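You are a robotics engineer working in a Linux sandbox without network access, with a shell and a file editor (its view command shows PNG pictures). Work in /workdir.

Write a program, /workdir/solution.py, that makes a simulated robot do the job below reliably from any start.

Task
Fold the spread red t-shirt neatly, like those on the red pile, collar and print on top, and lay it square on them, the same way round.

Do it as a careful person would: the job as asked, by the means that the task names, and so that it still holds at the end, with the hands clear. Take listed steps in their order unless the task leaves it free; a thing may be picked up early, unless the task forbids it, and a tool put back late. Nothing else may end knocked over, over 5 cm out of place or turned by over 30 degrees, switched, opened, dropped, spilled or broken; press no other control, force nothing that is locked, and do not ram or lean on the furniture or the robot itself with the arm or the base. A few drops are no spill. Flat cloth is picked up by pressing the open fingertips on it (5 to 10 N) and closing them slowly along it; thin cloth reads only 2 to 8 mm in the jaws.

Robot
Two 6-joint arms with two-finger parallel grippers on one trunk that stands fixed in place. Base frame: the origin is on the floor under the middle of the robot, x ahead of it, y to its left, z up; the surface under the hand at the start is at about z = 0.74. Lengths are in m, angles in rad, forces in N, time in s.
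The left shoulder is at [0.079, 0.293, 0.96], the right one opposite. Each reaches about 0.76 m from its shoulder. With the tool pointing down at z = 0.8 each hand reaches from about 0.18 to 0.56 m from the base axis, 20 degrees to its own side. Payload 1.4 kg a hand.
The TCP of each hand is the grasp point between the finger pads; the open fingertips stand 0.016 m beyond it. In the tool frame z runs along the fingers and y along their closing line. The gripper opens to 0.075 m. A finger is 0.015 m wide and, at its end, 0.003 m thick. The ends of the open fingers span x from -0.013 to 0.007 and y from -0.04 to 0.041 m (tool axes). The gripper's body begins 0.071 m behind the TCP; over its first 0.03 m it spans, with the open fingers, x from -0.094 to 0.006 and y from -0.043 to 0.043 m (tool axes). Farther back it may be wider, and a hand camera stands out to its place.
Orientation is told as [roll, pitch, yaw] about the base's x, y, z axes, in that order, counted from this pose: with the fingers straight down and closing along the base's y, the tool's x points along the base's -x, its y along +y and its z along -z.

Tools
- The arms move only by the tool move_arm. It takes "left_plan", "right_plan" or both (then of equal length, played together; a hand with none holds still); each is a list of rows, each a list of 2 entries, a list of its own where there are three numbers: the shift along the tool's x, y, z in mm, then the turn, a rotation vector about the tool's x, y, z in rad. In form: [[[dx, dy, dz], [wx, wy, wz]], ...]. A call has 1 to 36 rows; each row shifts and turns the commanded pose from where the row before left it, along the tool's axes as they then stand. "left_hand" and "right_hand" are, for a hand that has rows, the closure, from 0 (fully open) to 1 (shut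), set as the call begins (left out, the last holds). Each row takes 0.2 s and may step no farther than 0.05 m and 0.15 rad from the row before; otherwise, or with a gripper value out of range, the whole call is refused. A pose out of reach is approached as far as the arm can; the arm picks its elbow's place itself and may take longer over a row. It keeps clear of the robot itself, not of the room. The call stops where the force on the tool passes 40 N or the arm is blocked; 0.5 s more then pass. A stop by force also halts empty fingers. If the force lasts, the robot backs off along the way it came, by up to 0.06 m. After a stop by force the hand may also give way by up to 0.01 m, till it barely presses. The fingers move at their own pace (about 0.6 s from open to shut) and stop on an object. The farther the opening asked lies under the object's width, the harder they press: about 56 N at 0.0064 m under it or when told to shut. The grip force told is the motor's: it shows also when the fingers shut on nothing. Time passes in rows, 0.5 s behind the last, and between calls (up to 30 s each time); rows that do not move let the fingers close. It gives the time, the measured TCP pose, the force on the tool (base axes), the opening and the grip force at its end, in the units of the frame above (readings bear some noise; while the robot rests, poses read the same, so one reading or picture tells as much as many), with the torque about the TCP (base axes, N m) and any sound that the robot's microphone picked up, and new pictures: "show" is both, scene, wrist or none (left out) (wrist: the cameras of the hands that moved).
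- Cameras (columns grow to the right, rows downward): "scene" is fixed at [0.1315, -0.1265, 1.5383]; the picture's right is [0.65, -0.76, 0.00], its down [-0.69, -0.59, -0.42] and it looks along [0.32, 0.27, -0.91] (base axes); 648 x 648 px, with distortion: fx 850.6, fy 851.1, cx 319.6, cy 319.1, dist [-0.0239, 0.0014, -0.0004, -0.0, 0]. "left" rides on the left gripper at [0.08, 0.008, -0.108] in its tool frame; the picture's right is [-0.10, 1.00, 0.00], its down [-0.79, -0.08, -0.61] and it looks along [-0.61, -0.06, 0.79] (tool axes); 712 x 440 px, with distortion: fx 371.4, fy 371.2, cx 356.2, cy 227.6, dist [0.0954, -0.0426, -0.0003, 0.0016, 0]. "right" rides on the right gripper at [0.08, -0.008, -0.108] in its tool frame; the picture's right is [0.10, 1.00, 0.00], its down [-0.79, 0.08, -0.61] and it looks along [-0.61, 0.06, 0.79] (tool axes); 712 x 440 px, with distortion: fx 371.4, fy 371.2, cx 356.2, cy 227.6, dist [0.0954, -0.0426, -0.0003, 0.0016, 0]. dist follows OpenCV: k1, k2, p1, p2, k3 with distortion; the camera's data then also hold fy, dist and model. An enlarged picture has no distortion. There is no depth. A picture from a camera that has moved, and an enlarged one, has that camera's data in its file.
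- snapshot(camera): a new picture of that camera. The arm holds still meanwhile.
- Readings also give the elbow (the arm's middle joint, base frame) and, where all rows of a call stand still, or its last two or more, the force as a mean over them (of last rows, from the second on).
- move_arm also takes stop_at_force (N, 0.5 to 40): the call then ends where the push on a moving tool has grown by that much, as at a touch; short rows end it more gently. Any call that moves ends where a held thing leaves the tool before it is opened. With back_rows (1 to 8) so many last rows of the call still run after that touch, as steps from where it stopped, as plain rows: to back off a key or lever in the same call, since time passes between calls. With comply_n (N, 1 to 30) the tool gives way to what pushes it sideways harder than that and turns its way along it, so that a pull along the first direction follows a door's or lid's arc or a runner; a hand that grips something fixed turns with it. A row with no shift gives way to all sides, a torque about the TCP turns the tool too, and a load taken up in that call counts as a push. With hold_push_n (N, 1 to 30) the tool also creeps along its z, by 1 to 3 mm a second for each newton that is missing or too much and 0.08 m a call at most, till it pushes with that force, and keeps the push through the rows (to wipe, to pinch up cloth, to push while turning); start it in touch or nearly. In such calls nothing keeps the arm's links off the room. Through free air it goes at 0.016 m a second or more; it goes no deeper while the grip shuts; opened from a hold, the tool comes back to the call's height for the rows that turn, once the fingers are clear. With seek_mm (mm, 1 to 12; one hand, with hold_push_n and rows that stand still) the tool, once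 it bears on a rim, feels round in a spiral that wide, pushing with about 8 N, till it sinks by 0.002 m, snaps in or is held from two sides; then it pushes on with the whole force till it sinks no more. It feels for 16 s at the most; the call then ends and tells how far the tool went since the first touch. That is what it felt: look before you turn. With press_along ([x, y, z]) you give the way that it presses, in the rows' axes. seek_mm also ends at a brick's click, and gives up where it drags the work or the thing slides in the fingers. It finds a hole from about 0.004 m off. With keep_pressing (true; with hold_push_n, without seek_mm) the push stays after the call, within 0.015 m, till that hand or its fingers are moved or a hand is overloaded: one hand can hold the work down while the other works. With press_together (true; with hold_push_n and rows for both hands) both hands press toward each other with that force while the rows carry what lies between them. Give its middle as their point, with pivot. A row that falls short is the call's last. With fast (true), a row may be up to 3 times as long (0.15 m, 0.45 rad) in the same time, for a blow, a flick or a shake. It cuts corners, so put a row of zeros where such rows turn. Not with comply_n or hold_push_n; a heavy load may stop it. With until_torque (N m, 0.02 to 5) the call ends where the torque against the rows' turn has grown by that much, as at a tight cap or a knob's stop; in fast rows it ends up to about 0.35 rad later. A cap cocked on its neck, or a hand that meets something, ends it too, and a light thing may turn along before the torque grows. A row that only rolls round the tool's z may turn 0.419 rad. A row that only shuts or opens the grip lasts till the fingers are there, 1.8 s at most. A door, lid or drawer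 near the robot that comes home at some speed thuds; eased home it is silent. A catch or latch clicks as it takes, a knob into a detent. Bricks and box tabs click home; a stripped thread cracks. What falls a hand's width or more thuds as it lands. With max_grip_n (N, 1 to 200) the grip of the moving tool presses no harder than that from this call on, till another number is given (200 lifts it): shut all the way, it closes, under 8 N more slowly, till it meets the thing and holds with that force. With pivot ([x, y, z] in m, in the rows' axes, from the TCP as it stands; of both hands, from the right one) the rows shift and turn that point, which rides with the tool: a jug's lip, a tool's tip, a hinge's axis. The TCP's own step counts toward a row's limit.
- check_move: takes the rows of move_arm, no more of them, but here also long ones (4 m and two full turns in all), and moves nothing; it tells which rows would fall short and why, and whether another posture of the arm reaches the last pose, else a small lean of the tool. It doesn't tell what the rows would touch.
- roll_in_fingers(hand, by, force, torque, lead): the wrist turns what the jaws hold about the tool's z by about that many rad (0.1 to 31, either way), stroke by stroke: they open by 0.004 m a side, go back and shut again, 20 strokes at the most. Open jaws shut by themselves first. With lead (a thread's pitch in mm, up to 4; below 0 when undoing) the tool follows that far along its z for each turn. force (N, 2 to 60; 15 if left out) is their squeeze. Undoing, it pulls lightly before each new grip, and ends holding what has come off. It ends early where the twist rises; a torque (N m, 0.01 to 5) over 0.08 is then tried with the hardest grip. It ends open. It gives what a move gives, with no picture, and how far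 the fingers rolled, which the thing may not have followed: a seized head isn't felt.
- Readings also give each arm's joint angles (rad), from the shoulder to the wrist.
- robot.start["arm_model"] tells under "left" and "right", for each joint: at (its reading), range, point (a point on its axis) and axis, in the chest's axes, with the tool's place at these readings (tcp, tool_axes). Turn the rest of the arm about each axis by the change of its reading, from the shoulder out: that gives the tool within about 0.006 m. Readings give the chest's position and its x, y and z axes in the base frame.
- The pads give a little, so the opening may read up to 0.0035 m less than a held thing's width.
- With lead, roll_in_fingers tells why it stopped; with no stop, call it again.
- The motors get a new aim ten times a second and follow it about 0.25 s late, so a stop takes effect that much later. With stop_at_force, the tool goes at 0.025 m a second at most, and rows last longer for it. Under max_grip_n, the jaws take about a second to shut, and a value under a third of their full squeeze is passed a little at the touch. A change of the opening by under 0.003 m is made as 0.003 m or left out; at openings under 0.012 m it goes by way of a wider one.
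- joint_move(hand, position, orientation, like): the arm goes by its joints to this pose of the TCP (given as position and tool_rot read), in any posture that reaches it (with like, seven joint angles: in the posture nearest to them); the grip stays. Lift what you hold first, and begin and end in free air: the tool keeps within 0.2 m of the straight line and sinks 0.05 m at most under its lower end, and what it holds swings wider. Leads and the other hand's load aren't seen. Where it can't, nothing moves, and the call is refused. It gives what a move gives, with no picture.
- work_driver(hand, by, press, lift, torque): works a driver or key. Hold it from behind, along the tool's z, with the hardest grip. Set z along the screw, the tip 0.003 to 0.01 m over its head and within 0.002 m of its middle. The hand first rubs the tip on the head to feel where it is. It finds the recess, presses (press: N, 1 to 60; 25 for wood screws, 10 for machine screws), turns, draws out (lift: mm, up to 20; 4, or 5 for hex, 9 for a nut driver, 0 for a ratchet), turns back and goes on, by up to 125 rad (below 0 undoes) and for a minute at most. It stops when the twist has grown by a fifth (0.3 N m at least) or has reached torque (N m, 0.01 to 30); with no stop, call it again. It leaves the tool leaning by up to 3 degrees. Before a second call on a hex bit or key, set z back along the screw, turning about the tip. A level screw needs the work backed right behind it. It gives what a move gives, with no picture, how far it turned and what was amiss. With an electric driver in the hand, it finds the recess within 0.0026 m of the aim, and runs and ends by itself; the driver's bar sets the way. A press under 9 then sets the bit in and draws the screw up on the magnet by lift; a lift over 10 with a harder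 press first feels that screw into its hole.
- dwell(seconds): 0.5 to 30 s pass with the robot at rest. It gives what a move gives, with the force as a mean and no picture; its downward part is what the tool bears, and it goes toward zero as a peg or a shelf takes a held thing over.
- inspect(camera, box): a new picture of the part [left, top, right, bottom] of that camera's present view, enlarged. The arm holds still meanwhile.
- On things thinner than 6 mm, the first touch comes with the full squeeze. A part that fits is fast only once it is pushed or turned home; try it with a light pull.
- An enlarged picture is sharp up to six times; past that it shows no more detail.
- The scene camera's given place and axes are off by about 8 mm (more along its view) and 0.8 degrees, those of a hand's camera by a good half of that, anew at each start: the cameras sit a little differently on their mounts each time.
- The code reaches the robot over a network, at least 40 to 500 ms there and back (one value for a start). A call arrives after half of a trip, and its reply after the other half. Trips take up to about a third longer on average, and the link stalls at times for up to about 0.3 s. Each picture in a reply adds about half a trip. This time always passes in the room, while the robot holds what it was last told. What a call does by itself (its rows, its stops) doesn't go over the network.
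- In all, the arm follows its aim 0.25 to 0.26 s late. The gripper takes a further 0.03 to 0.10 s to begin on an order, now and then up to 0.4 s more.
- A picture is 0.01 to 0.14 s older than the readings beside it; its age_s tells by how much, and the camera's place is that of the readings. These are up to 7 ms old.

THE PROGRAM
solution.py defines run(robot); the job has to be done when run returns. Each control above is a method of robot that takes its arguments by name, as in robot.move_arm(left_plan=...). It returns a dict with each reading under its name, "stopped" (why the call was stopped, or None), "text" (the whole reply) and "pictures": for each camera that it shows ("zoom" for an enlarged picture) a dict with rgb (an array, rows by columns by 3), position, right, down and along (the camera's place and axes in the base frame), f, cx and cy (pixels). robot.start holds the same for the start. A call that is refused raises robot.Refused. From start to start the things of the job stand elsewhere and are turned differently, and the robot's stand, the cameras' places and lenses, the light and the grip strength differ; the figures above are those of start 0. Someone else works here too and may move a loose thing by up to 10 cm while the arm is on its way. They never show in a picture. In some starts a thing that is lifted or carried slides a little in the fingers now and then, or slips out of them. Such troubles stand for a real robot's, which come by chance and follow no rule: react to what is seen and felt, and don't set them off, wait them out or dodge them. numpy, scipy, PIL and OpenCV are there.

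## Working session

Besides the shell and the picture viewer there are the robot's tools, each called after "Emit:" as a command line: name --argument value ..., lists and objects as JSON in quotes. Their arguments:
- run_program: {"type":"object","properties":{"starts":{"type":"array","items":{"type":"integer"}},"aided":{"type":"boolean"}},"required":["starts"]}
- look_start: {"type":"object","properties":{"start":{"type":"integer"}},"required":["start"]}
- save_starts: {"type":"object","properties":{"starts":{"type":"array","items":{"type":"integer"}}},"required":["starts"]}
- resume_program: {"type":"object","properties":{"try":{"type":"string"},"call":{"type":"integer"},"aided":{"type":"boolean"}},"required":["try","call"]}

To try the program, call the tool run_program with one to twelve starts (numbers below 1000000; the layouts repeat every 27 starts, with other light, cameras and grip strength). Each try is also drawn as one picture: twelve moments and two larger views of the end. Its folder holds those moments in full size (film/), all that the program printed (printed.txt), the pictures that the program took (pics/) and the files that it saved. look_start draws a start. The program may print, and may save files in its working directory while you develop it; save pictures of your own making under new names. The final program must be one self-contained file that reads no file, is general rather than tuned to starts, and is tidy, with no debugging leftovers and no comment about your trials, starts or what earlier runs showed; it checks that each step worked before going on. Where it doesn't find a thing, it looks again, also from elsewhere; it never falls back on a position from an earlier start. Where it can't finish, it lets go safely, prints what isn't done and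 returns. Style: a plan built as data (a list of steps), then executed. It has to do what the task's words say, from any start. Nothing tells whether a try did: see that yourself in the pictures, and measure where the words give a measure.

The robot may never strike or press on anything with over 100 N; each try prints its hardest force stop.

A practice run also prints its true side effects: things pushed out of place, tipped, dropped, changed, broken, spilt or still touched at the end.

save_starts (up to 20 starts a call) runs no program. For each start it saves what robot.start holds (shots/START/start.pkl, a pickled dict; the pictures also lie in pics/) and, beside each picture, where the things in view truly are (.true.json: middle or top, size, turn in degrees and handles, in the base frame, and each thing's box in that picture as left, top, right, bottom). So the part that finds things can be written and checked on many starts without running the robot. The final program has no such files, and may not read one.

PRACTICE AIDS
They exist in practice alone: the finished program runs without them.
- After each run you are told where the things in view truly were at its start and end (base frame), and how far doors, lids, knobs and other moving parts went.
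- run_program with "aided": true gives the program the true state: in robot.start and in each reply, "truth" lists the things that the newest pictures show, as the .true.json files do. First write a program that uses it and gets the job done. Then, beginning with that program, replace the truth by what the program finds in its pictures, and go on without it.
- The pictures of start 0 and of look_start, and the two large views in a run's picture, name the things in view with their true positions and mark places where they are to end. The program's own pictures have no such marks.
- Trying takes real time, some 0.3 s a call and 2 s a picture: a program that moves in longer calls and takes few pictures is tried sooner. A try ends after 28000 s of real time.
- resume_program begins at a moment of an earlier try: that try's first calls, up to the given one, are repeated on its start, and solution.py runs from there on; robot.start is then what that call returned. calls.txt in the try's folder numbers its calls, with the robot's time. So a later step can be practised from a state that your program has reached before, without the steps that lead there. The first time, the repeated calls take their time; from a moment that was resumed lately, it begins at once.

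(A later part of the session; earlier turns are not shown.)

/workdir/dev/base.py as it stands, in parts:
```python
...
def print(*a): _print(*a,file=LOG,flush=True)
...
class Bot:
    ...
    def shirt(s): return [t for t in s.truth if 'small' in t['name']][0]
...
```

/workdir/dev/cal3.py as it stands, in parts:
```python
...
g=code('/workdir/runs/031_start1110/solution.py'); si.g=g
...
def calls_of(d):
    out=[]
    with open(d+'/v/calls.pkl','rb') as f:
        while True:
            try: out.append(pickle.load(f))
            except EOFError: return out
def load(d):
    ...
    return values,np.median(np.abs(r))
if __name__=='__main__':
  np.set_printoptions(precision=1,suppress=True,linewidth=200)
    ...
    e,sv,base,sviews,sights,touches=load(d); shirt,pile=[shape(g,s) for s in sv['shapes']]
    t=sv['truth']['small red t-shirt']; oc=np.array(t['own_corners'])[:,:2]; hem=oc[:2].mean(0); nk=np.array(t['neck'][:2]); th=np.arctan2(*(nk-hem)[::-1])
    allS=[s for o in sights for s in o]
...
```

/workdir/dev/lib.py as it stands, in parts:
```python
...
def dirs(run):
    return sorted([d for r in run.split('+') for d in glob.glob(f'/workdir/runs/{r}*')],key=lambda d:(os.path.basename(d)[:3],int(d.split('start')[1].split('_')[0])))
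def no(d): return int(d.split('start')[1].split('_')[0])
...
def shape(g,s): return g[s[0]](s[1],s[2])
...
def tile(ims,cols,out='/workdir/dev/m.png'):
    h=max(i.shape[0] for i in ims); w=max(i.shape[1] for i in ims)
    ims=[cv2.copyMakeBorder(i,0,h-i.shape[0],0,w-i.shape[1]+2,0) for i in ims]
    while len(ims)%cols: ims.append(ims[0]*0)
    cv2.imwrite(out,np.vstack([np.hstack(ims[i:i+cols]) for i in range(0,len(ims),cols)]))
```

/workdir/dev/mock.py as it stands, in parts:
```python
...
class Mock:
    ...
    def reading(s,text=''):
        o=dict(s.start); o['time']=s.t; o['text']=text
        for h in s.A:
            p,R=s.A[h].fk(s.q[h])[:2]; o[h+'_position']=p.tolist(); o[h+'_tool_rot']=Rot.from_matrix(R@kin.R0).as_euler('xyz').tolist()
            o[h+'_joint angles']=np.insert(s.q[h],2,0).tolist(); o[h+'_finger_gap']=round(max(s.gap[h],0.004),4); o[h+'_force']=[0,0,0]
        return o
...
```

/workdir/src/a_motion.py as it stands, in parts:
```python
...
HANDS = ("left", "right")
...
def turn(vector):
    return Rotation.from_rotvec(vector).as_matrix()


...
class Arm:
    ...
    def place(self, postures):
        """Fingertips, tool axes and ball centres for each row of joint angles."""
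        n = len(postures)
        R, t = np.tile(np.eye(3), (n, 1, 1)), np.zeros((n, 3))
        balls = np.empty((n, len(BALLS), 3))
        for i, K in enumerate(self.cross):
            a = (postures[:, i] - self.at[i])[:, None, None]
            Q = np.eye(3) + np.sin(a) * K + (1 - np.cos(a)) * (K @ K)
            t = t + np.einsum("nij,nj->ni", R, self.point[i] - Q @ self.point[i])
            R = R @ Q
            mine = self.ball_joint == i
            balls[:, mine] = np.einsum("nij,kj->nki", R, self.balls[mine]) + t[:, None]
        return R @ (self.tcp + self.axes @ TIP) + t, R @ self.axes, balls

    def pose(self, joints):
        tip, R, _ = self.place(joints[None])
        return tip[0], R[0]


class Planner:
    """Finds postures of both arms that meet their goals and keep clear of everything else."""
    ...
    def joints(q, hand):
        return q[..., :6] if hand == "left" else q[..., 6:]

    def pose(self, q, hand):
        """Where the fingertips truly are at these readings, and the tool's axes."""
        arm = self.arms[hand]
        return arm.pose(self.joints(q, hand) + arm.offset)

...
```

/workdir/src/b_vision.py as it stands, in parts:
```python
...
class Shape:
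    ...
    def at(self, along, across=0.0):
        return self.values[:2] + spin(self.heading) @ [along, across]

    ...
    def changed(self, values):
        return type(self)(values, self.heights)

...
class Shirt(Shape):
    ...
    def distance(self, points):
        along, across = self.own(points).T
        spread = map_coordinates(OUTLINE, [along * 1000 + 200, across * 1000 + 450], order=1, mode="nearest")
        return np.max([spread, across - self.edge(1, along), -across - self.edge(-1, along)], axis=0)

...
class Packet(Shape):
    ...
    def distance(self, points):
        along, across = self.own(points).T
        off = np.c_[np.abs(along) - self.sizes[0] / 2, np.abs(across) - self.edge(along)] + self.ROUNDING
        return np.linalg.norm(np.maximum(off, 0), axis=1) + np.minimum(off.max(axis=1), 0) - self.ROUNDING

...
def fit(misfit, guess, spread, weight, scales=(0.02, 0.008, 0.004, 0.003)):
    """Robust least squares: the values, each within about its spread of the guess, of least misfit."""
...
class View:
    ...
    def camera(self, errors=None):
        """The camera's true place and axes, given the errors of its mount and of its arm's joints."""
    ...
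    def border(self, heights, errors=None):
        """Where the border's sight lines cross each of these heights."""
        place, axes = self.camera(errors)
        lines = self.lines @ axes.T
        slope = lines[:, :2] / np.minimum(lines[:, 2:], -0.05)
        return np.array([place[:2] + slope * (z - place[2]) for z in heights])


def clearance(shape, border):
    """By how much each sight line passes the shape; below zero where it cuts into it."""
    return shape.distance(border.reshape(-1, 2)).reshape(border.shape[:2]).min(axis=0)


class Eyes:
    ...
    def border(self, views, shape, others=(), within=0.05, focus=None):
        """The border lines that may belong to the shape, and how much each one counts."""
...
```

View /workdir/dev/m.png

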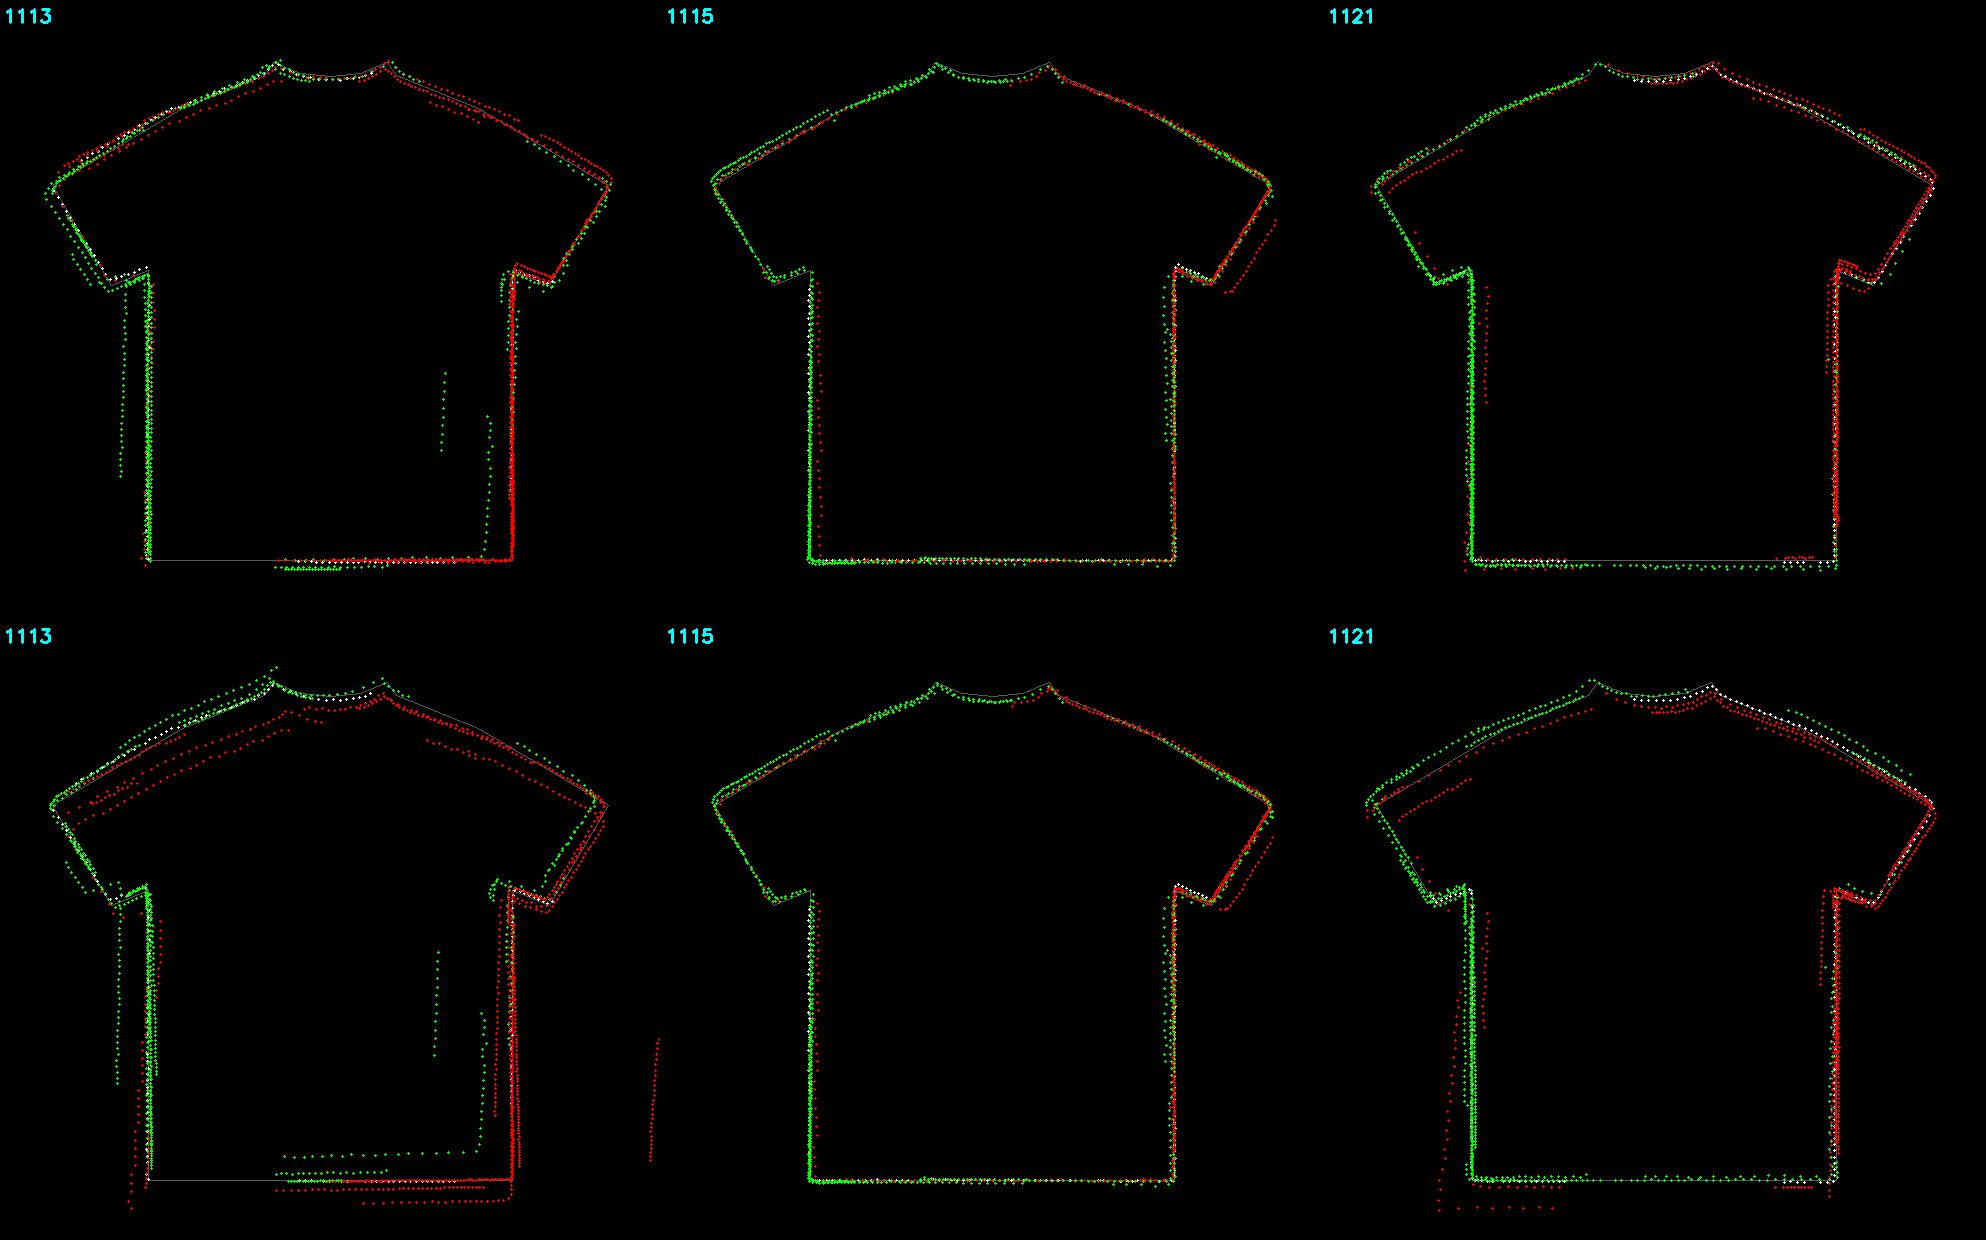

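```bash
cd /workdir/dev && cat > cal5.py <<'EOF'
from cal3 import *
np.set_printoptions(precision=2,suppress=True,linewidth=200)
def torques(arm,j,com=(-0.03,0,-0.12)):
    # gravity lever of the hand about each joint
    out=[]
    def z(j):
        tip,R=arm.pose(j); return (tip+R@(np.array(com)-g['TIP']))[2]
    return np.array([-(z(j+1e-4*np.eye(6)[i])-z(j))/1e-4 for i in range(6)])
for d in dirs('031'):
    if str(no(d)) not in sys.argv[1]: continue
    e,sv,base,sviews,sights,touches=load(d); shirt,pile=[shape(g,s) for s in sv['shapes']]; C=calls_of(d)
    t=sv['truth']['small red t-shirt']; oc=np.array(t['own_corners'])[:,:2]; hem=oc[:2].mean(0); nk=np.array(t['neck'][:2]); th=np.arctan2(*(nk-hem)[::-1])
    true=shirt.changed([*hem,th,*shirt.sizes])
    for h in HANDS:
        print(no(d),h)
        for v in base+sum(sviews,[]):
            if v.name!=h: continue
            b=v.border(true.heights); near=np.abs(clearance(true,b)); keep=(near<0.12)&(np.linalg.norm(b[0]-v.camera()[0][:2],axis=1)<0.6)&(near<np.abs(clearance(pile,v.border(pile.heights))))
            if keep.sum()<30: continue
            sp=np.r_[[0.003]*3,[0.005]*3,0.005,0.01,0.01,0.08,0.08,0.08]
            x=fit(lambda x:clearance(true,v.border(true.heights,x)[:,keep]),np.zeros(12),sp,np.full(keep.sum(),0.2),scales=(0.08,0.04,0.02,0.008,0.004))
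            r=clearance(true,v.border(true.heights,x)[:,keep]); j=Planner.joints(v.q,h)
            way=[c[2] for c in C if np.allclose(np.array(c[1][h+'_joint angles'])[[0,1,3,4,5,6]],j)][0]
            print('  n',keep.sum(),f'med {1000*np.median(abs(r)):.1f} q',j,'lever',(100*torques(e.planner.arms[h],j))[3:].round(1),'way',Planner.joints(way,h)[3:].round(0),'dev',np.round(1000*np.r_[x[7:10].sum(),x[10:]]))
EOF
OMP_NUM_THREADS=1 python3 cal5.py 1113,1121
```

```text
1113 left
  n 43 med 0.8 q [-0.35  0.13  1.75  1.26  1.57 -1.44] lever [-0.2 -1.4 -0. ] way [-1. -1. -1.] dev [ 56. -12.  13.]
  n 133 med 1.0 q [ 0.22  0.41  1.56  1.19  1.28 -1.68] lever [-0.2 -0.   0. ] way [ 1. -1. -1.] dev [49. 15. 11.]
  n 150 med 1.9 q [ 0.58  0.2   1.85  1.09  1.56 -0.33] lever [-1.4 -0.4 -0. ] way [1. 1. 1.] dev [ 63.  20. -20.]
  n 104 med 0.3 q [0.52 0.36 1.9  0.98 1.52 0.51] lever [-2.3  0.9 -0. ] way [-1. -1.  1.] dev [ 46.  48. -10.]
  n 108 med 0.8 q [0.33 0.52 1.42 1.2  1.57 1.32] lever [-0.3  1.4 -0. ] way [1. 1. 1.] dev [ 56.   8. -30.]
  n 121 med 1.5 q [ 0.29  0.92  0.98  1.09  1.56 -0.1 ] lever [ 0.5 -0.1  0. ] way [-1. -1. -1.] dev [54. 17.  1.]
  n 97 med 1.3 q [ 0.69  0.24  2.39  0.17  1.22 -0.84] lever [3.1 0.6 0. ] way [-1. -1. -1.] dev [ 38.  59. -24.]
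  n 92 med 1.3 q [ 0.75 -0.14  1.86  1.07  1.23 -0.79] lever [3.2 0.6 0. ] way [1. 1. 1.] dev [59. 38. 16.]
  n 128 med 2.4 q [ 0.51  0.25  1.55  1.06  1.17 -1.02] lever [2.6 0.7 0. ] way [ 1. -1. -1.] dev [54. 18. 27.]
  n 81 med 0.7 q [ 0.45  0.66  1.71  0.52  1.16 -1.1 ] lever [2.3 0.7 0. ] way [-1. -1. -1.] dev [ 66.  18. -26.]
  n 101 med 2.3 q [ 0.29  1.09  0.95  0.82  0.99 -1.18] lever [2.7 1.4 0.1] way [-1.  1. -1.] dev [51. 38. 55.]
  n 164 med 0.7 q [ 0.09  0.72  1.62  0.71  1.11 -1.49] lever [1.  0.8 0.1] way [-1.  1. -1.] dev [52.  7. 22.]
  n 144 med 1.6 q [ 0.1   0.41  1.33  1.3   1.11 -1.48] lever [1.  0.8 0.1] way [ 1. -0. -1.] dev [ 55.   6. -16.]
  n 92 med 0.9 q [ 0.57  0.71  0.96  0.95  0.98 -0.83] lever [5.  1.5 0.1] way [-1. -1.  1.] dev [62. 43. 26.]
  n 116 med 1.0 q [ 0.64  1.01  0.98  0.82  1.2  -0.89] lever [3.1 0.6 0. ] way [-1.  1. -1.] dev [59. 35. 40.]
  n 111 med 1.3 q [ 1.02  0.43  2.03  0.24  1.33 -0.52] lever [4.1 0.4 0. ] way [-1.  1.  1.] dev [64. 68. 47.]
  n 122 med 0.6 q [ 0.13  0.29  2.34  0.4   1.11 -1.44] lever [1.2 0.8 0.1] way [-1. -1. -1.] dev [54.  6. 12.]
1113 right
  n 39 med 0.3 q [-0.4   0.33  1.52  1.45  1.78 -0.43] lever [-3.1 -1.5  0.2] way [ 1.  1. -1.] dev [-38.  31. -29.]
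  n 158 med 0.6 q [ 0.2   0.41  1.57  1.2   1.28 -1.71] lever [-0.3  0.   0. ] way [ 1. -1. -1.] dev [-62.   3.  15.]
  n 191 med 1.1 q [ 0.5   0.15  1.93  1.06  1.57 -0.4 ] lever [-1.3 -0.6  0. ] way [1. 1. 1.] dev [-46. -20.  28.]
  n 173 med 0.8 q [0.44 0.31 1.96 0.96 1.53 0.43] lever [-2.4  0.8  0. ] way [-1. -1.  1.] dev [-31. -34.  30.]
  n 142 med 0.4 q [0.3  0.51 1.44 1.19 1.57 1.3 ] lever [-0.3  1.3 -0. ] way [1. 1. 1.] dev [-47. -25.  52.]
  n 141 med 2.7 q [ 0.31  0.91  0.97  1.09  1.56 -0.09] lever [ 0.7 -0.1  0. ] way [-1. -1. -1.] dev [-27. -11.  54.]
  n 113 med 3.9 q [ 0.67  0.25  2.4   0.29  1.24 -0.85] lever [ 1.6  0.5 -0.1] way [-1. -1. -1.] dev [-28. -37. -10.]
  n 109 med 1.0 q [ 0.73 -0.14  1.86  1.19  1.25 -0.8 ] lever [ 1.9  0.5 -0.1] way [1. 1. 1.] dev [-56. -22.   4.]
  n 134 med 1.6 q [ 0.5   0.26  1.55  1.19  1.2  -1.03] lever [ 0.9  0.6 -0.1] way [ 1. -1. -1.] dev [-52. -10.   2.]
  n 87 med 0.9 q [ 0.43  0.67  1.71  0.64  1.17 -1.1 ] lever [ 0.9  0.6 -0.1] way [-1. -1. -1.] dev [-60.   2.   6.]
  n 104 med 2.3 q [ 0.28  1.1   0.96  0.94  1.02 -1.18] lever [ 1.2  1.3 -0.1] way [-1.  1. -1.] dev [-49.  -4. -19.]
  n 117 med 0.9 q [ 0.64  1.06  1.01  0.85  1.22 -0.89] lever [ 1.8  0.6 -0.1] way [-1.  1. -0.] dev [-22. -11. -45.]
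  n 124 med 1.1 q [ 0.63  0.7   0.98  1.11  1.09 -0.81] lever [ 3.2  1.2 -0.1] way [ 1. -1.  1.] dev [-36. -26.   4.]
  n 133 med 1.5 q [ 0.07  0.52  1.21  1.41  1.08 -1.42] lever [-0.2  1.  -0.1] way [ 1. -1. -1.] dev [-57.   0.  -2.]
  n 182 med 0.8 q [ 0.1   0.66  1.61  0.91  1.13 -1.47] lever [-0.6  0.7 -0.1] way [-1.  1. -1.] dev [-61.   3.  -4.]
  n 102 med 0.6 q [ 0.22 -0.08  2.61  0.59  1.14 -1.33] lever [-0.1  0.7 -0.1] way [-1.  1.  1.] dev [-15.   0. -40.]
  n 149 med 0.9 q [ 0.85  0.65  1.75  0.47  1.29 -0.67] lever [ 2.2  0.4 -0.1] way [-1. -0.  1.] dev [-21.  10. -22.]
1121 left
  n 54 med 1.0 q [-0.34  0.13  1.75  1.26  1.58 -1.44] lever [-0.1 -1.4  0. ] way [-1. -1. -1.] dev [39. 17. 62.]
  n 151 med 0.5 q [ 0.21  0.38  1.62  1.19  1.27 -1.69] lever [-0.3  0.  -0. ] way [ 1. -1. -1.] dev [28. 20. 64.]
  n 182 med 1.0 q [ 0.54  0.13  1.94  1.07  1.57 -0.37] lever [-1.3 -0.5 -0. ] way [1. 1. 1.] dev [26. 48. 57.]
  n 69 med 0.2 q [0.45 0.32 1.96 0.96 1.52 0.44] lever [-2.4  0.8 -0. ] way [-1. -1.  1.] dev [37. 54. 44.]
  n 119 med 1.0 q [0.33 0.48 1.48 1.17 1.57 1.32] lever [-0.2  1.4 -0. ] way [1. 1. 1.] dev [50. 40. 28.]
  n 111 med 0.9 q [ 0.33  0.92  0.96  1.12  1.57 -0.07] lever [ 0.4 -0.1  0. ] way [-1. -1. -1.] dev [37. 29. 22.]
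  n 99 med 0.4 q [ 0.68  0.24  2.39  0.17  1.21 -0.91] lever [3.3 0.6 0.1] way [-1. -1. -1.] dev [63. 92. -7.]
  n 114 med 2.0 q [ 0.73 -0.17  1.89  1.05  1.22 -0.85] lever [3.5 0.6 0.1] way [1. 1. 1.] dev [54. 30. 77.]
  n 131 med 1.9 q [ 0.51  0.23  1.58  1.04  1.16 -1.08] lever [2.9 0.7 0.1] way [ 1. -1. -1.] dev [44. 25. 79.]
  n 85 med 1.4 q [ 0.44  0.65  1.72  0.52  1.15 -1.16] lever [2.5 0.7 0.1] way [-1. -1. -1.] dev [54. 39. 41.]
  n 109 med 1.9 q [ 0.29  1.08  0.97  0.81  0.99 -1.23] lever [2.9 1.4 0.1] way [-1.  1. -1.] dev [54. 45. 85.]
  n 121 med 0.6 q [ 0.09  0.7   1.63  0.7   1.1  -1.55] lever [1.3 0.9 0.1] way [-1.  1. -1.] dev [58. 26. 67.]
  n 130 med 1.6 q [ 0.09  0.39  1.37  1.28  1.1  -1.54] lever [1.2 0.8 0.1] way [1. 1. 1.] dev [50. 12. 68.]
  n 36 med 0.7 q [ 0.58  0.72  0.94  0.96  0.99 -0.89] lever [5.2 1.4 0.1] way [-1. -1.  1.] dev [54. 40. 71.]
  n 141 med 1.2 q [ 0.65  0.98  1.    0.81  1.19 -0.94] lever [3.3 0.6 0.1] way [-1.  1. -1.] dev [66. 35. 65.]
  n 145 med 0.9 q [ 1.02  0.41  2.04  0.24  1.32 -0.58] lever [4.2 0.4 0.1] way [-1.  1.  1.] dev [39. 47. 75.]
  n 129 med 0.5 q [ 0.13  0.28  2.33  0.42  1.1  -1.5 ] lever [1.3 0.8 0.1] way [-1. -1. -1.] dev [65. 27. 53.]
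1121 right
  n 122 med 0.6 q [ 0.2   0.38  1.61  1.19  1.28 -1.7 ] lever [-0.2  0.   0. ] way [ 1. -1. -1.] dev [-55.  26.  23.]
  n 171 med 0.8 q [ 0.58  0.16  1.9   1.08  1.57 -0.33] lever [-1.3 -0.4  0. ] way [1. 1. 1.] dev [-53.   4.  29.]
  n 90 med 0.3 q [0.51 0.36 1.91 0.98 1.52 0.5 ] lever [-2.4  0.9  0. ] way [-1. -1.  1.] dev [-59.  21.  30.]
  n 121 med 1.4 q [0.33 0.48 1.48 1.19 1.57 1.32] lever [-0.3  1.4 -0. ] way [1. 1. 1.] dev [-42.  12.  49.]
  n 109 med 1.5 q [ 0.29  0.9   1.01  1.11  1.56 -0.1 ] lever [ 0.  -0.1  0. ] way [-0. -1. -1.] dev [-27.  10.  54.]
  n 102 med 1.0 q [ 0.68  0.26  2.39  0.25  1.21 -0.84] lever [ 1.9  0.7 -0.1] way [-1. -1. -1.] dev [-60.  -5.  51.]
  n 111 med 1.0 q [ 0.74 -0.13  1.86  1.15  1.22 -0.78] lever [ 2.2  0.6 -0.1] way [1. 1. 1.] dev [-55.   5.  17.]
  n 132 med 1.7 q [ 0.5   0.26  1.57  1.15  1.16 -1.02] lever [ 1.3  0.7 -0.1] way [ 1. -1. -1.] dev [-47.  16.  19.]
  n 77 med 0.9 q [ 0.43  0.67  1.71  0.62  1.14 -1.1 ] lever [ 1.   0.8 -0.1] way [-1. -1. -1.] dev [-51.  27.  24.]
  n 100 med 2.7 q [ 0.28  1.11  0.94  0.93  0.98 -1.18] lever [ 1.3  1.5 -0.1] way [-1.  1. -1.] dev [-40.  16. -10.]
  n 103 med 0.8 q [ 0.65  1.06  1.01  0.82  1.19 -0.87] lever [ 2.1  0.7 -0.1] way [-1.  1. -0.] dev [-27. -11. -37.]
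  n 118 med 1.4 q [ 0.64  0.69  1.    1.06  1.06 -0.81] lever [ 3.5  1.3 -0.1] way [ 1. -1.  1.] dev [-41.  -7.  14.]
  n 158 med 1.7 q [ 0.07  0.53  1.2   1.42  1.08 -1.45] lever [-0.2  1.  -0.1] way [ 1. -1. -1.] dev [-44.  26.   6.]
  n 174 med 1.1 q [ 0.1   0.67  1.6   0.87  1.09 -1.46] lever [-0.1  0.9 -0.1] way [-1.  1. -1.] dev [-36.   8.  -7.]
  n 104 med 0.5 q [ 0.22 -0.05  2.62  0.55  1.11 -1.32] lever [ 0.   0.9 -0.1] way [-1.  1.  1.] dev [-32.  13. -19.]
  n 135 med 2.0 q [ 0.85  0.66  1.75  0.44  1.26 -0.67] lever [ 2.4  0.6 -0.1] way [-1. -0.  1.] dev [-34.  10.  -3.]
```

```bash
cd /workdir/dev && cat > cal6.py <<'EOF'
from cal3 import *
from scipy.spatial.transform import Rotation as Rot
np.set_printoptions(precision=1,suppress=True,linewidth=220)
TIP=g['TIP']
def fk(arm,J,dq,tilt=None,shift=None):
    n=len(J); R=np.tile(np.eye(3),(n,1,1)); t=np.zeros((n,3))
    for i,K in enumerate(arm.cross):
        if tilt is not None:
            Q=turn(tilt[i]); t=t+R@(arm.point[i]-Q@arm.point[i]+shift[i]); R=R@Q
        a=(J[:,i]+dq[:,i]-arm.at[i])[:,None,None]
        Q=np.eye(3)+np.sin(a)*K+(1-np.cos(a))*(K@K)
        t=t+np.einsum('nij,nj->ni',R,arm.point[i]-Q@arm.point[i]); R=R@Q
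    return R@(arm.tcp+arm.axes@TIP)+t,R@arm.axes
def levers(arm,J,com=(-0.02,0,-0.12)):
    def z(J):
        tip,R,b=arm.place(J); return (tip+R@(np.array(com)-TIP))[:,2]+0.8*b[:,5,2]+0.8*b[:,3,2]+0.8*b[:,1,2]
    return np.array([-(z(J+1e-4*np.eye(6)[i])-z(J))/1e-4 for i in range(6)]).T
OFF=[0.01,0.025,0.03,0.05,0.05,0.08]
MODELS=dict(A=[],tilt=['tilt'],gain=['gain'],grav=['grav'],sgn=['sgn'],way=['way'],sin=['sin'],shift=['shift'])
SP=dict(tilt=[0.02]*18,gain=[0.02]*6,grav=[0,0.03,0.05,0.5,0.5,0],sgn=[0,0.01,0.01,0.02,0.02,0],way=[0.01]*6,sin=[0.015]*12,shift=[0.004]*18)
def run(d,models):
    e,sv,base,sviews,sights,touches=load(d); shirt,pile=[shape(g,s) for s in sv['shapes']]; C=calls_of(d)
    t=sv['truth']['small red t-shirt']; oc=np.array(t['own_corners'])[:,:2]; hem=oc[:2].mean(0); nk=np.array(t['neck'][:2]); th=np.arctan2(*(nk-hem)[::-1])
    true=shirt.changed([*hem,th,*shirt.sizes])
    Q=[]; idx=lambda q:(Q.append(q),len(Q)-1)[1]
    V=[]
    for v in base+sum(sviews[:3],[]):
        if v.name=='scene': continue
        b=v.border(true.heights); near=np.abs(clearance(true,b)); keep=(near<0.12)&(np.linalg.norm(b[0]-v.camera()[0][:2],axis=1)<0.55)&(near<np.abs(clearance(pile,v.border(pile.heights))))
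        V.append((v,idx(v.q),v.lines[keep]))
    S=[(v,idx(v.q),o,ray/np.linalg.norm(ray)) for s in sights for v,o,ray in s]; T=[idx(q) for q in touches]
    Q=np.array(Q); allq=np.array([np.concatenate([np.array(c[1][h+'_joint angles'])[[0,1,3,4,5,6]] for h in HANDS]) for c in C])
    way=np.array([C[np.abs(allq-q).sum(1).argmin()][2] for q in Q])
    arms=e.planner.arms; J={h:Planner.joints(Q,h) for h in HANDS}; L={h:levers(arms[h],J[h]) for h in HANDS}; told={h:fk(arms[h],J[h],0*J[h]) for h in HANDS}
    mism=np.abs(np.array([fk(arms[h],Planner.joints(allq,h),0*allq[:,:6])[0]-fk(arms[h],Planner.joints(allq,h),0*allq[:,:6])[1]@TIP-np.array([c[1][h+'_position'] for c in C]) for h in HANDS])).max()
    out={}
    for name,terms in models.items():
        sp=np.concatenate([[0.004]*3,[0.006]*3,OFF]+[SP[k] for k in terms]); n=len(sp)
        def res(x):
            P={}
            for h,p in zip(HANDS,(x[:n],x[n:2*n])):
                dq=np.tile(p[6:12],(len(Q),1)); k=12; tilt=shift=None
                for term in terms:
                    a=p[k:k+len(SP[term])]; k+=len(a)
                    if term in('tilt','shift') and tilt is None: tilt=np.zeros((6,3)); shift=np.zeros((6,3))
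                    if term=='tilt': tilt=a.reshape(6,3)
                    if term=='shift': shift=a.reshape(6,3)
                    if term=='gain': dq=dq+a*(J[h]-J[h].mean(0))
                    if term=='grav': dq=dq+a*(L[h]-L[h].mean(0))
                    if term=='sgn': dq=dq+a*np.tanh(L[h]/0.005)
                    if term=='way': dq=dq+a*Planner.joints(way,h)
                    if term=='sin': dq=dq+a[:6]*np.sin(2*J[h])+a[6:]*np.cos(2*J[h])
                P[h]=(*fk(arms[h],J[h],dq,tilt,shift),p[:3],turn(p[3:6]))
            def cam(v,i):
                tip,R,m,M=P[v.name]; t0,R0=told[v.name][0][i],told[v.name][1][i]
                return tip[i]+R[i]@(R0.T@(v.told[0]-t0)+m),R[i]@M@R0.T@v.told[1]
            pts=[]
            for v,i,l in V:
                pl,ax=cam(v,i); l=l@ax.T; pts.append(pl[:2]+l[:,:2]/np.minimum(l[:,2:],-.05)*(0.742-pl[2]))
            r1=true.changed([*(true.values[:3]+x[-3:]),*true.sizes]).distance(np.vstack(pts)); r2=[]
            for v,i,o,ray in S:
                pl,ax=cam(v,i); dd=ax@ray; tip,R=P[o][0][i],P[o][1][i]; r2.append((pl+dd*((tip+R@[0,0,-.023]-pl)@dd)-tip)@R[:,1])
            r3=np.concatenate([P[h][0][T,2]-0.742 for h in HANDS])
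            return r1,np.array(r2),r3
        x0=np.zeros(2*n+3); r=res(x0); W=np.r_[np.full(len(r[0]),.1),np.full(len(r[1]),7),np.full(len(r[2]),7)]
        spread=np.r_[sp,sp,0.001,0.001,0.002]
        x=fit(lambda x:np.concatenate(res(x)),x0,spread,W,scales=(0.08,0.04,0.02,0.008,0.004)); r=res(x); rr=np.concatenate(r)
        cost=(W*rr**2/(0.004**2+rr**2)).sum()+((x[spread>0]/spread[spread>0])**2).sum()
        out[name]=(cost,x,n,r)
    return out,mism
if __name__=='__main__':
    for d in dirs('031'):
        if str(no(d)) not in sys.argv[1]: continue
        out,mism=run(d,MODELS)
        print(no(d),f'fk mismatch {1000*mism:.1f}',' '.join(f'{k}:{v[0]:.0f}' for k,v in out.items()),flush=True)
EOF
(OMP_NUM_THREADS=1 timeout 560 python3 cal6.py 1113,1115,1117,1120 & OMP_NUM_THREADS=1 timeout 560 python3 cal6.py 1121,1110,1112,1118; wait)
```

```text
1113 fk mismatch 1.0 A:179 tilt:135 gain:143 grav:156 sgn:164 way:165 sin:134 shift:95
1110 fk mismatch 0.9 A:117 tilt:86 gain:103 grav:95 sgn:106 way:108 sin:95 shift:87
1115 fk mismatch 1.0 A:64 tilt:54 gain:62 grav:60 sgn:59 way:56 sin:56 shift:58
1112 fk mismatch 0.9 A:85 tilt:69 gain:72 grav:74 sgn:80 way:76 sin:68 shift:65
1117 fk mismatch 0.9 A:108 tilt:82 gain:102 grav:96 sgn:107 way:93 sin:94 shift:82
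1118 fk mismatch 1.0 A:104 tilt:75 gain:86 grav:88 sgn:101 way:85 sin:75 shift:74
1120 fk mismatch 0.8 A:91 tilt:70 gain:78 grav:81 sgn:92 way:78 sin:67 shift:66
1121 fk mismatch 1.2 A:147 tilt:114 gain:120 grav:127 sgn:138 way:127 sin:102 shift:81
```

```bash
cd /workdir/dev && cat > cal7.py <<'EOF'
from cal6 import *
import cal6
def z(k,v,n=18):
    a=np.zeros(n); a[k]=v; return list(a)
for d in dirs('031'):
    if str(no(d)) not in sys.argv[1]: continue
    line=[]
    for name,sh,ti,terms in (('base',z([0,1,2],.008),None,['shift']),('base+bt',z([0,1,2],.008),z([0,1,2],.01),['shift','tilt']),('j1',z([3,4,5],.008),None,['shift']),('j2',z([6,7,8],.008),None,['shift']),('j3',z([9,10,11],.008),None,['shift']),('j5',z([15,16,17],.008),None,['shift']),
            ('base+tilt',z([0,1,2],.008),[.02]*18,['shift','tilt']),('base+way',z([0,1,2],.008),None,['shift','way']),('base+grav',z([0,1,2],.008),None,['shift','grav']),('base+sin',z([0,1,2],.008),None,['shift','sin']),('all',[.004]*18,[.02]*18,['shift','tilt'])):
        SP['shift']=sh; SP['tilt']=ti
        out,_=run(d,{name:terms}); c,x,n,r=out[name]; line.append(f'{name}:{c:.0f}')
        if name=='base': extra=f' base shift L {1000*x[12:15]} R {1000*x[n+12:n+15]} offs L {1000*x[6:12]} R {1000*x[n+6:n+12]}'
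    print(no(d),' '.join(line),'\n    ',extra,flush=True)
EOF
(OMP_NUM_THREADS=1 timeout 560 python3 cal7.py 1113,1115,1117,1120 & OMP_NUM_THREADS=1 timeout 560 python3 cal7.py 1121,1110,1112,1118; wait)
```

```text
1110 base:82 base+bt:73 j1:104 j2:104 j3:106 j5:111 base+tilt:67 base+way:70 base+grav:74 base+sin:70 all:71 
      base shift L [16.  -2.1 -2.1] R [12.4 -5.9 -1.1] offs L [ 8.5 -1.3 20.4 40.2 28.4 -9.2] R [ -5.6   9.    3.5  37.8 -33.2  16.3]
1113 base:94 base+bt:83 j1:119 j2:171 j3:155 j5:127 base+tilt:73 base+way:85 base+grav:85 base+sin:79 all:78 
      base shift L [20.8  1.4  0.1] R [-18.4  -1.1  -0.2] offs L [-0.3 10.2  9.9 67.2 -5.6 -9.2] R [ -2.5   6.8   4.7 -90.3 -11.8  23.3]
1115 base:61 base+bt:58 j1:63 j2:62 j3:63 j5:63 base+tilt:53 base+way:52 base+grav:57 base+sin:54 all:50 
      base shift L [ 1.9 -0.3 -0.6] R [ 2.  -3.7 -0.1] offs L [ -0.9   0.4  15.1 -12.7   4.5 -14.1] R [ -5.6   6.4   4.   -6.9 -32.8  36.2]
1112 base:63 base+bt:62 j1:70 j2:84 j3:79 j5:77 base+tilt:57 base+way:57 base+grav:61 base+sin:57 all:55 
      base shift L [-2.  -3.5  1.3] R [ 9.5  1.6 -0.6] offs L [  9.9  12.2  -1.2 -17.1  62.   35.7] R [ 2.6 10.   1.1 28.7 29.2 10.5]
1117 base:88 base+bt:80 j1:92 j2:99 j3:95 j5:93 base+tilt:72 base+way:80 base+grav:82 base+sin:80 all:69 
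      base shift L [1.4 0.1 0.3] R [11.4 -2.6 -3. ] offs L [ -4.5  11.9   3.2 -10.3  -7.3 -37.5] R [ 2.3  8.8 -3.  44.6  0.8 -2.1]
1118 base:70 base+bt:64 j1:92 j2:99 j3:92 j5:96 base+tilt:58 base+way:59 base+grav:63 base+sin:62 all:60 
      base shift L [18.   0.  -1.8] R [12.9  0.3 -4.1] offs L [ 6.7  8.9  8.3 70.4 23.3 -9.9] R [  2.2   3.3   6.4  62.2   5.4 -17.3]
1121 base:75 base+bt:73 j1:94 j2:132 j3:133 j5:103 base+tilt:68 base+way:67 base+grav:69 base+sin:65 all:72 
      base shift L [14.   2.7  0. ] R [-18.   -0.4  -0.5] offs L [ 5.5 16.5 -5.5 58.  20.5 59.8] R [  1.4  12.2 -13.6 -68.5  23.8  33.2]
1120 base:67 base+bt:62 j1:72 j2:85 j3:79 j5:80 base+tilt:56 base+way:60 base+grav:67 base+sin:59 all:57 
      base shift L [-1.7  0.5  2.7] R [12.1  0.8 -1.5] offs L [ -6.3   3.6  23.9 -31.9 -18.   -2.4] R [ -6.5   7.9   8.4  43.2 -23.  -48.1]
```

```bash
cd /workdir/dev && python3 - <<'EOF'
s=open('cal6.py').read()
s=s.replace("                P[h]=(*fk(arms[h],J[h],dq,tilt,shift),p[:3],turn(p[3:6]))","""                    if term=='cart': cart=a
                tip,R=fk(arms[h],J[h],dq,tilt,shift)
                if cart is not None:
                    tcp=tip-R@TIP; R=turn(cart[3:6])@R; tip=tcp+cart[:3]+R@TIP
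                P[h]=(tip,R,p[:3],turn(p[3:6]))""").replace("k=12; tilt=shift=None","k=12; tilt=shift=cart=None")
open('cal6.py','w').write(s)
EOF
cat > cal7.py <<'EOF'
from cal6 import *
import cal6
O=list(cal6.OFF)
for d in dirs('031'):
    if str(no(d)) not in sys.argv[1]: continue
    line=[]; extra=''
    for name,off,terms in (('cart',O,['cart']),('cartonly',[1e-5]*6,['cart']),('cart small',[.005,.01,.01,.02,.02,.02],['cart']),('+way',O,['cart','way']),('+grav',O,['cart','grav']),('+sin',O,['cart','sin'])):
        SP['cart']=[.005]*3+[.05]*3; cal6.OFF[:]=off
        out,_=run(d,{name:terms}); c,x,n,r=out[name]; line.append(f'{name}:{c:.0f}')
        if name=='cart': extra=f' L t{1000*x[12:15]} w{1000*x[15:18]} offs {1000*x[6:12]} mount {1000*x[:6]}\n      R t{1000*x[n+12:n+15]} w{1000*x[n+15:n+18]} offs {1000*x[n+6:n+12]} mount {1000*x[n:n+6]}  rms sight {1000*r[1].std():.1f} touch {1000*r[2].std():.1f}'
    print(no(d),' '.join(line),'\n    ',extra,flush=True)
EOF
(OMP_NUM_THREADS=1 timeout 560 python3 cal7.py 1113,1115,1117,1120,1111,1114 & OMP_NUM_THREADS=1 timeout 560 python3 cal7.py 1121,1110,1112,1118,1116,1119; wait)
```

```text
1111 cart:59 cartonly:87 cart small:68 +way:52 +grav:54 +sin:50 
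      L t[ 0.3  1.9 -0.6] w[11.6 -6.2 -6.2] offs [  0.6  17.1 -10.7   6.5   1.8  67.9] mount [-7.   3.6  1.7  1.5 -2.2 -0.4]
      R t[-0.8  2.1 -1.7] w[  6.5 -12.7  -5.2] offs [ 2.3  6.9 -7.8  4.  12.7  4.1] mount [ 2.8  0.7  0.1 -3.7  5.9 -0.6]  rms sight 0.7 touch 1.0
1110 cart:83 cartonly:171 cart small:95 +way:67 +grav:72 +sin:68 
      L t[11.  -1.3 -1.4] w[  1.2 -27.8 -11.4] offs [ 5.7  5.3 11.7 49.9 23.   2.3] mount [ 1.4  2.5  1.7 -0.2  0.8 -0.4]
      R t[ 9.2 -4.7 -1.2] w[  6.2 -23.7   1.8] offs [ -4.9   9.3   1.4  49.9 -32.8  19. ] mount [-0.   3.9 -1.5 -3.5 -0.2 -0.9]  rms sight 1.1 touch 1.5
1113 cart:105 cartonly:173 cart small:122 +way:91 +grav:94 +sin:85 
      L t[14.   1.3 -0.1] w[-17.4   0.2  -2.5] offs [ 1.9 14.8 -1.6 68.  11.4  0.7] mount [ 1.2  5.8  0.2  2.7  0.1 -1.5]
      R t[-13.5  -2.4  -0.4] w[ -1.4 -47.5  -8.6] offs [ -1.    9.5  -3.8 -52.2 -24.4  15.4] mount [ 0.2 -0.7  3.2 -3.3 -0.6 -0.7]  rms sight 1.1 touch 1.8
1112 cart:63 cartonly:142 cart small:77 +way:56 +grav:60 +sin:57 
      L t[-3.2 -2.7  0.9] w[ -6.6 -12.1 -12.5] offs [ 10.4  12.1  -3.1 -11.9  62.9  50.3] mount [ 0.8  3.8 -4.3 -1.4 -0.8 -0.6]
      R t[ 8.1  0.7 -0.8] w[  3.  -12.6   7.8] offs [ 1.8 12.  -3.8 36.6 27.  17.7] mount [ 0.2 -0.8  3.3 -0.9  0.5 -0.8]  rms sight 1.0 touch 1.0
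1114 cart:66 cartonly:87 cart small:72 +way:59 +grav:65 +sin:60 
      L t[-6.7 -0.9  0.6] w[ -9.5  -7.8 -14.6] offs [  2.7   9.    2.7 -31.7  23.1  20.9] mount [ 1.8 -2.9  1.1  2.3 -1.2  1.6]
      R t[-1.1 -2.9  0. ] w[ -3.3 -24.7  -2.2] offs [ -6.1  13.4  -5.7  -6.1 -14.9  -1.8] mount [ 1.5  1.6 -0.5 -1.4  1.4 -0.8]  rms sight 0.9 touch 1.4
1116 cart:67 cartonly:105 cart small:74 +way:59 +grav:63 +sin:54 
      L t[-6.8  0.7  2.5] w[ -4.8 -12.9  -6.7] offs [  1.4  15.9  -3.3 -30.9  15.   10.9] mount [ 4.   3.2 -4.2  2.6 -2.2  0.5]
      R t[ 2.1  1.4 -1.3] w[  5.8 -15.9  10.2] offs [ 3.   9.6 -6.7 15.4 27.2  9.9] mount [ 6.5 -0.9 -1.2 -2.2  2.4 -0.8]  rms sight 1.1 touch 1.3
1115 cart:57 cartonly:80 cart small:64 +way:47 +grav:52 +sin:47 
      L t[-0.  -0.5  0. ] w[  2.3 -17.7   5.7] offs [ -1.4  10.3  -1.7   6.9   3.  -19.4] mount [-1.2  3.2 -1.6 -1.6 -2.  -0.2]
      R t[ 2.1 -2.4  0.1] w[  8.1 -28.3  10.9] offs [ -9.3  13.2  -8.4  17.3 -38.4  44.7] mount [ 0.7  1.5 -0.4 -1.   1.9 -0.1]  rms sight 0.9 touch 1.3
1118 cart:74 cartonly:179 cart small:94 +way:64 +grav:66 +sin:65 
      L t[12.5 -0.6 -1.4] w[ 12.5 -12.4 -10.1] offs [ 0.3 12.4  5.  71.5 13.  -7.6] mount [-4.9 -0.9  1.7  2.6 -5.1 -0. ]
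      R t[10.   1.  -3.7] w[ -7.  -24.7   6.4] offs [ -1.3   6.2   3.9  70.   -6.9 -11.8] mount [0.9 0.4 0.4 0.7 0.9 0.2]  rms sight 0.8 touch 1.2
1117 cart:78 cartonly:120 cart small:88 +way:69 +grav:71 +sin:72 
      L t[-0.6  2.5 -0.5] w[-18.  -29.7 -28.8] offs [-0.6 14.3 -6.6  5.1  0.3  2.2] mount [ 3.2 -2.2 -6.3  1.6 -1.5  0.8]
      R t[ 9.8 -2.8 -3.5] w[ 13.1 -32.1  23.4] offs [ -0.6  13.5 -15.1  68.3  -1.   17.9] mount [-4.4  0.6 -0.2 -1.1 -3.3 -0.6]  rms sight 1.0 touch 1.6
1119 cart:75 cartonly:129 cart small:84 +way:69 +grav:73 +sin:68 
      L t[-9.1  3.5  2.6] w[-20.7 -17.1  -8.3] offs [  1.1   5.5   7.5 -54.8 -13.2 -27. ] mount [ 0.8  2.5 -6.4  3.1 -2.2  0.2]
      R t[-7.6 -2.2 -0.2] w[  2.4 -15.    9.3] offs [ -1.8   9.1  -1.6 -36.7  -9.2   8.1] mount [-2.7 -1.8 -1.2 -0.6  1.2 -0.4]  rms sight 0.8 touch 1.5
1120 cart:67 cartonly:105 cart small:80 +way:58 +grav:66 +sin:57 
      L t[-3.   2.7  2.2] w[-11.  -12.3  -5.4] offs [ -1.2   4.6  18.6 -22.2 -14.4  10.3] mount [-0.8  1.1 -2.3 -4.8 -2.8  0.3]
      R t[10.4  1.2 -1.6] w[ 14.  -16.8  12.2] offs [ -7.2   9.8   2.3  58.  -17.8 -35. ] mount [ 0.4  0.2  1.3 -2.8  2.4 -0.6]  rms sight 0.9 touch 1.6
1121 cart:87 cartonly:145 cart small:108 +way:75 +grav:76 +sin:72 
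      L t[10.7  1.8 -0.2] w[ 3.3  3.9 -6.6] offs [  4.3  20.2 -13.3  58.2  21.8  66.9] mount [-3.3  5.9  1.3  0.7 -2.7 -0.9]
      R t[-13.4  -1.5  -0.4] w[ 14.  -18.3   4.9] offs [  3.7  11.8 -15.1 -48.   23.7  40.7] mount [-1.6 -1.2  0.5 -0.9 -0.3 -0.5]  rms sight 1.0 touch 1.2
```

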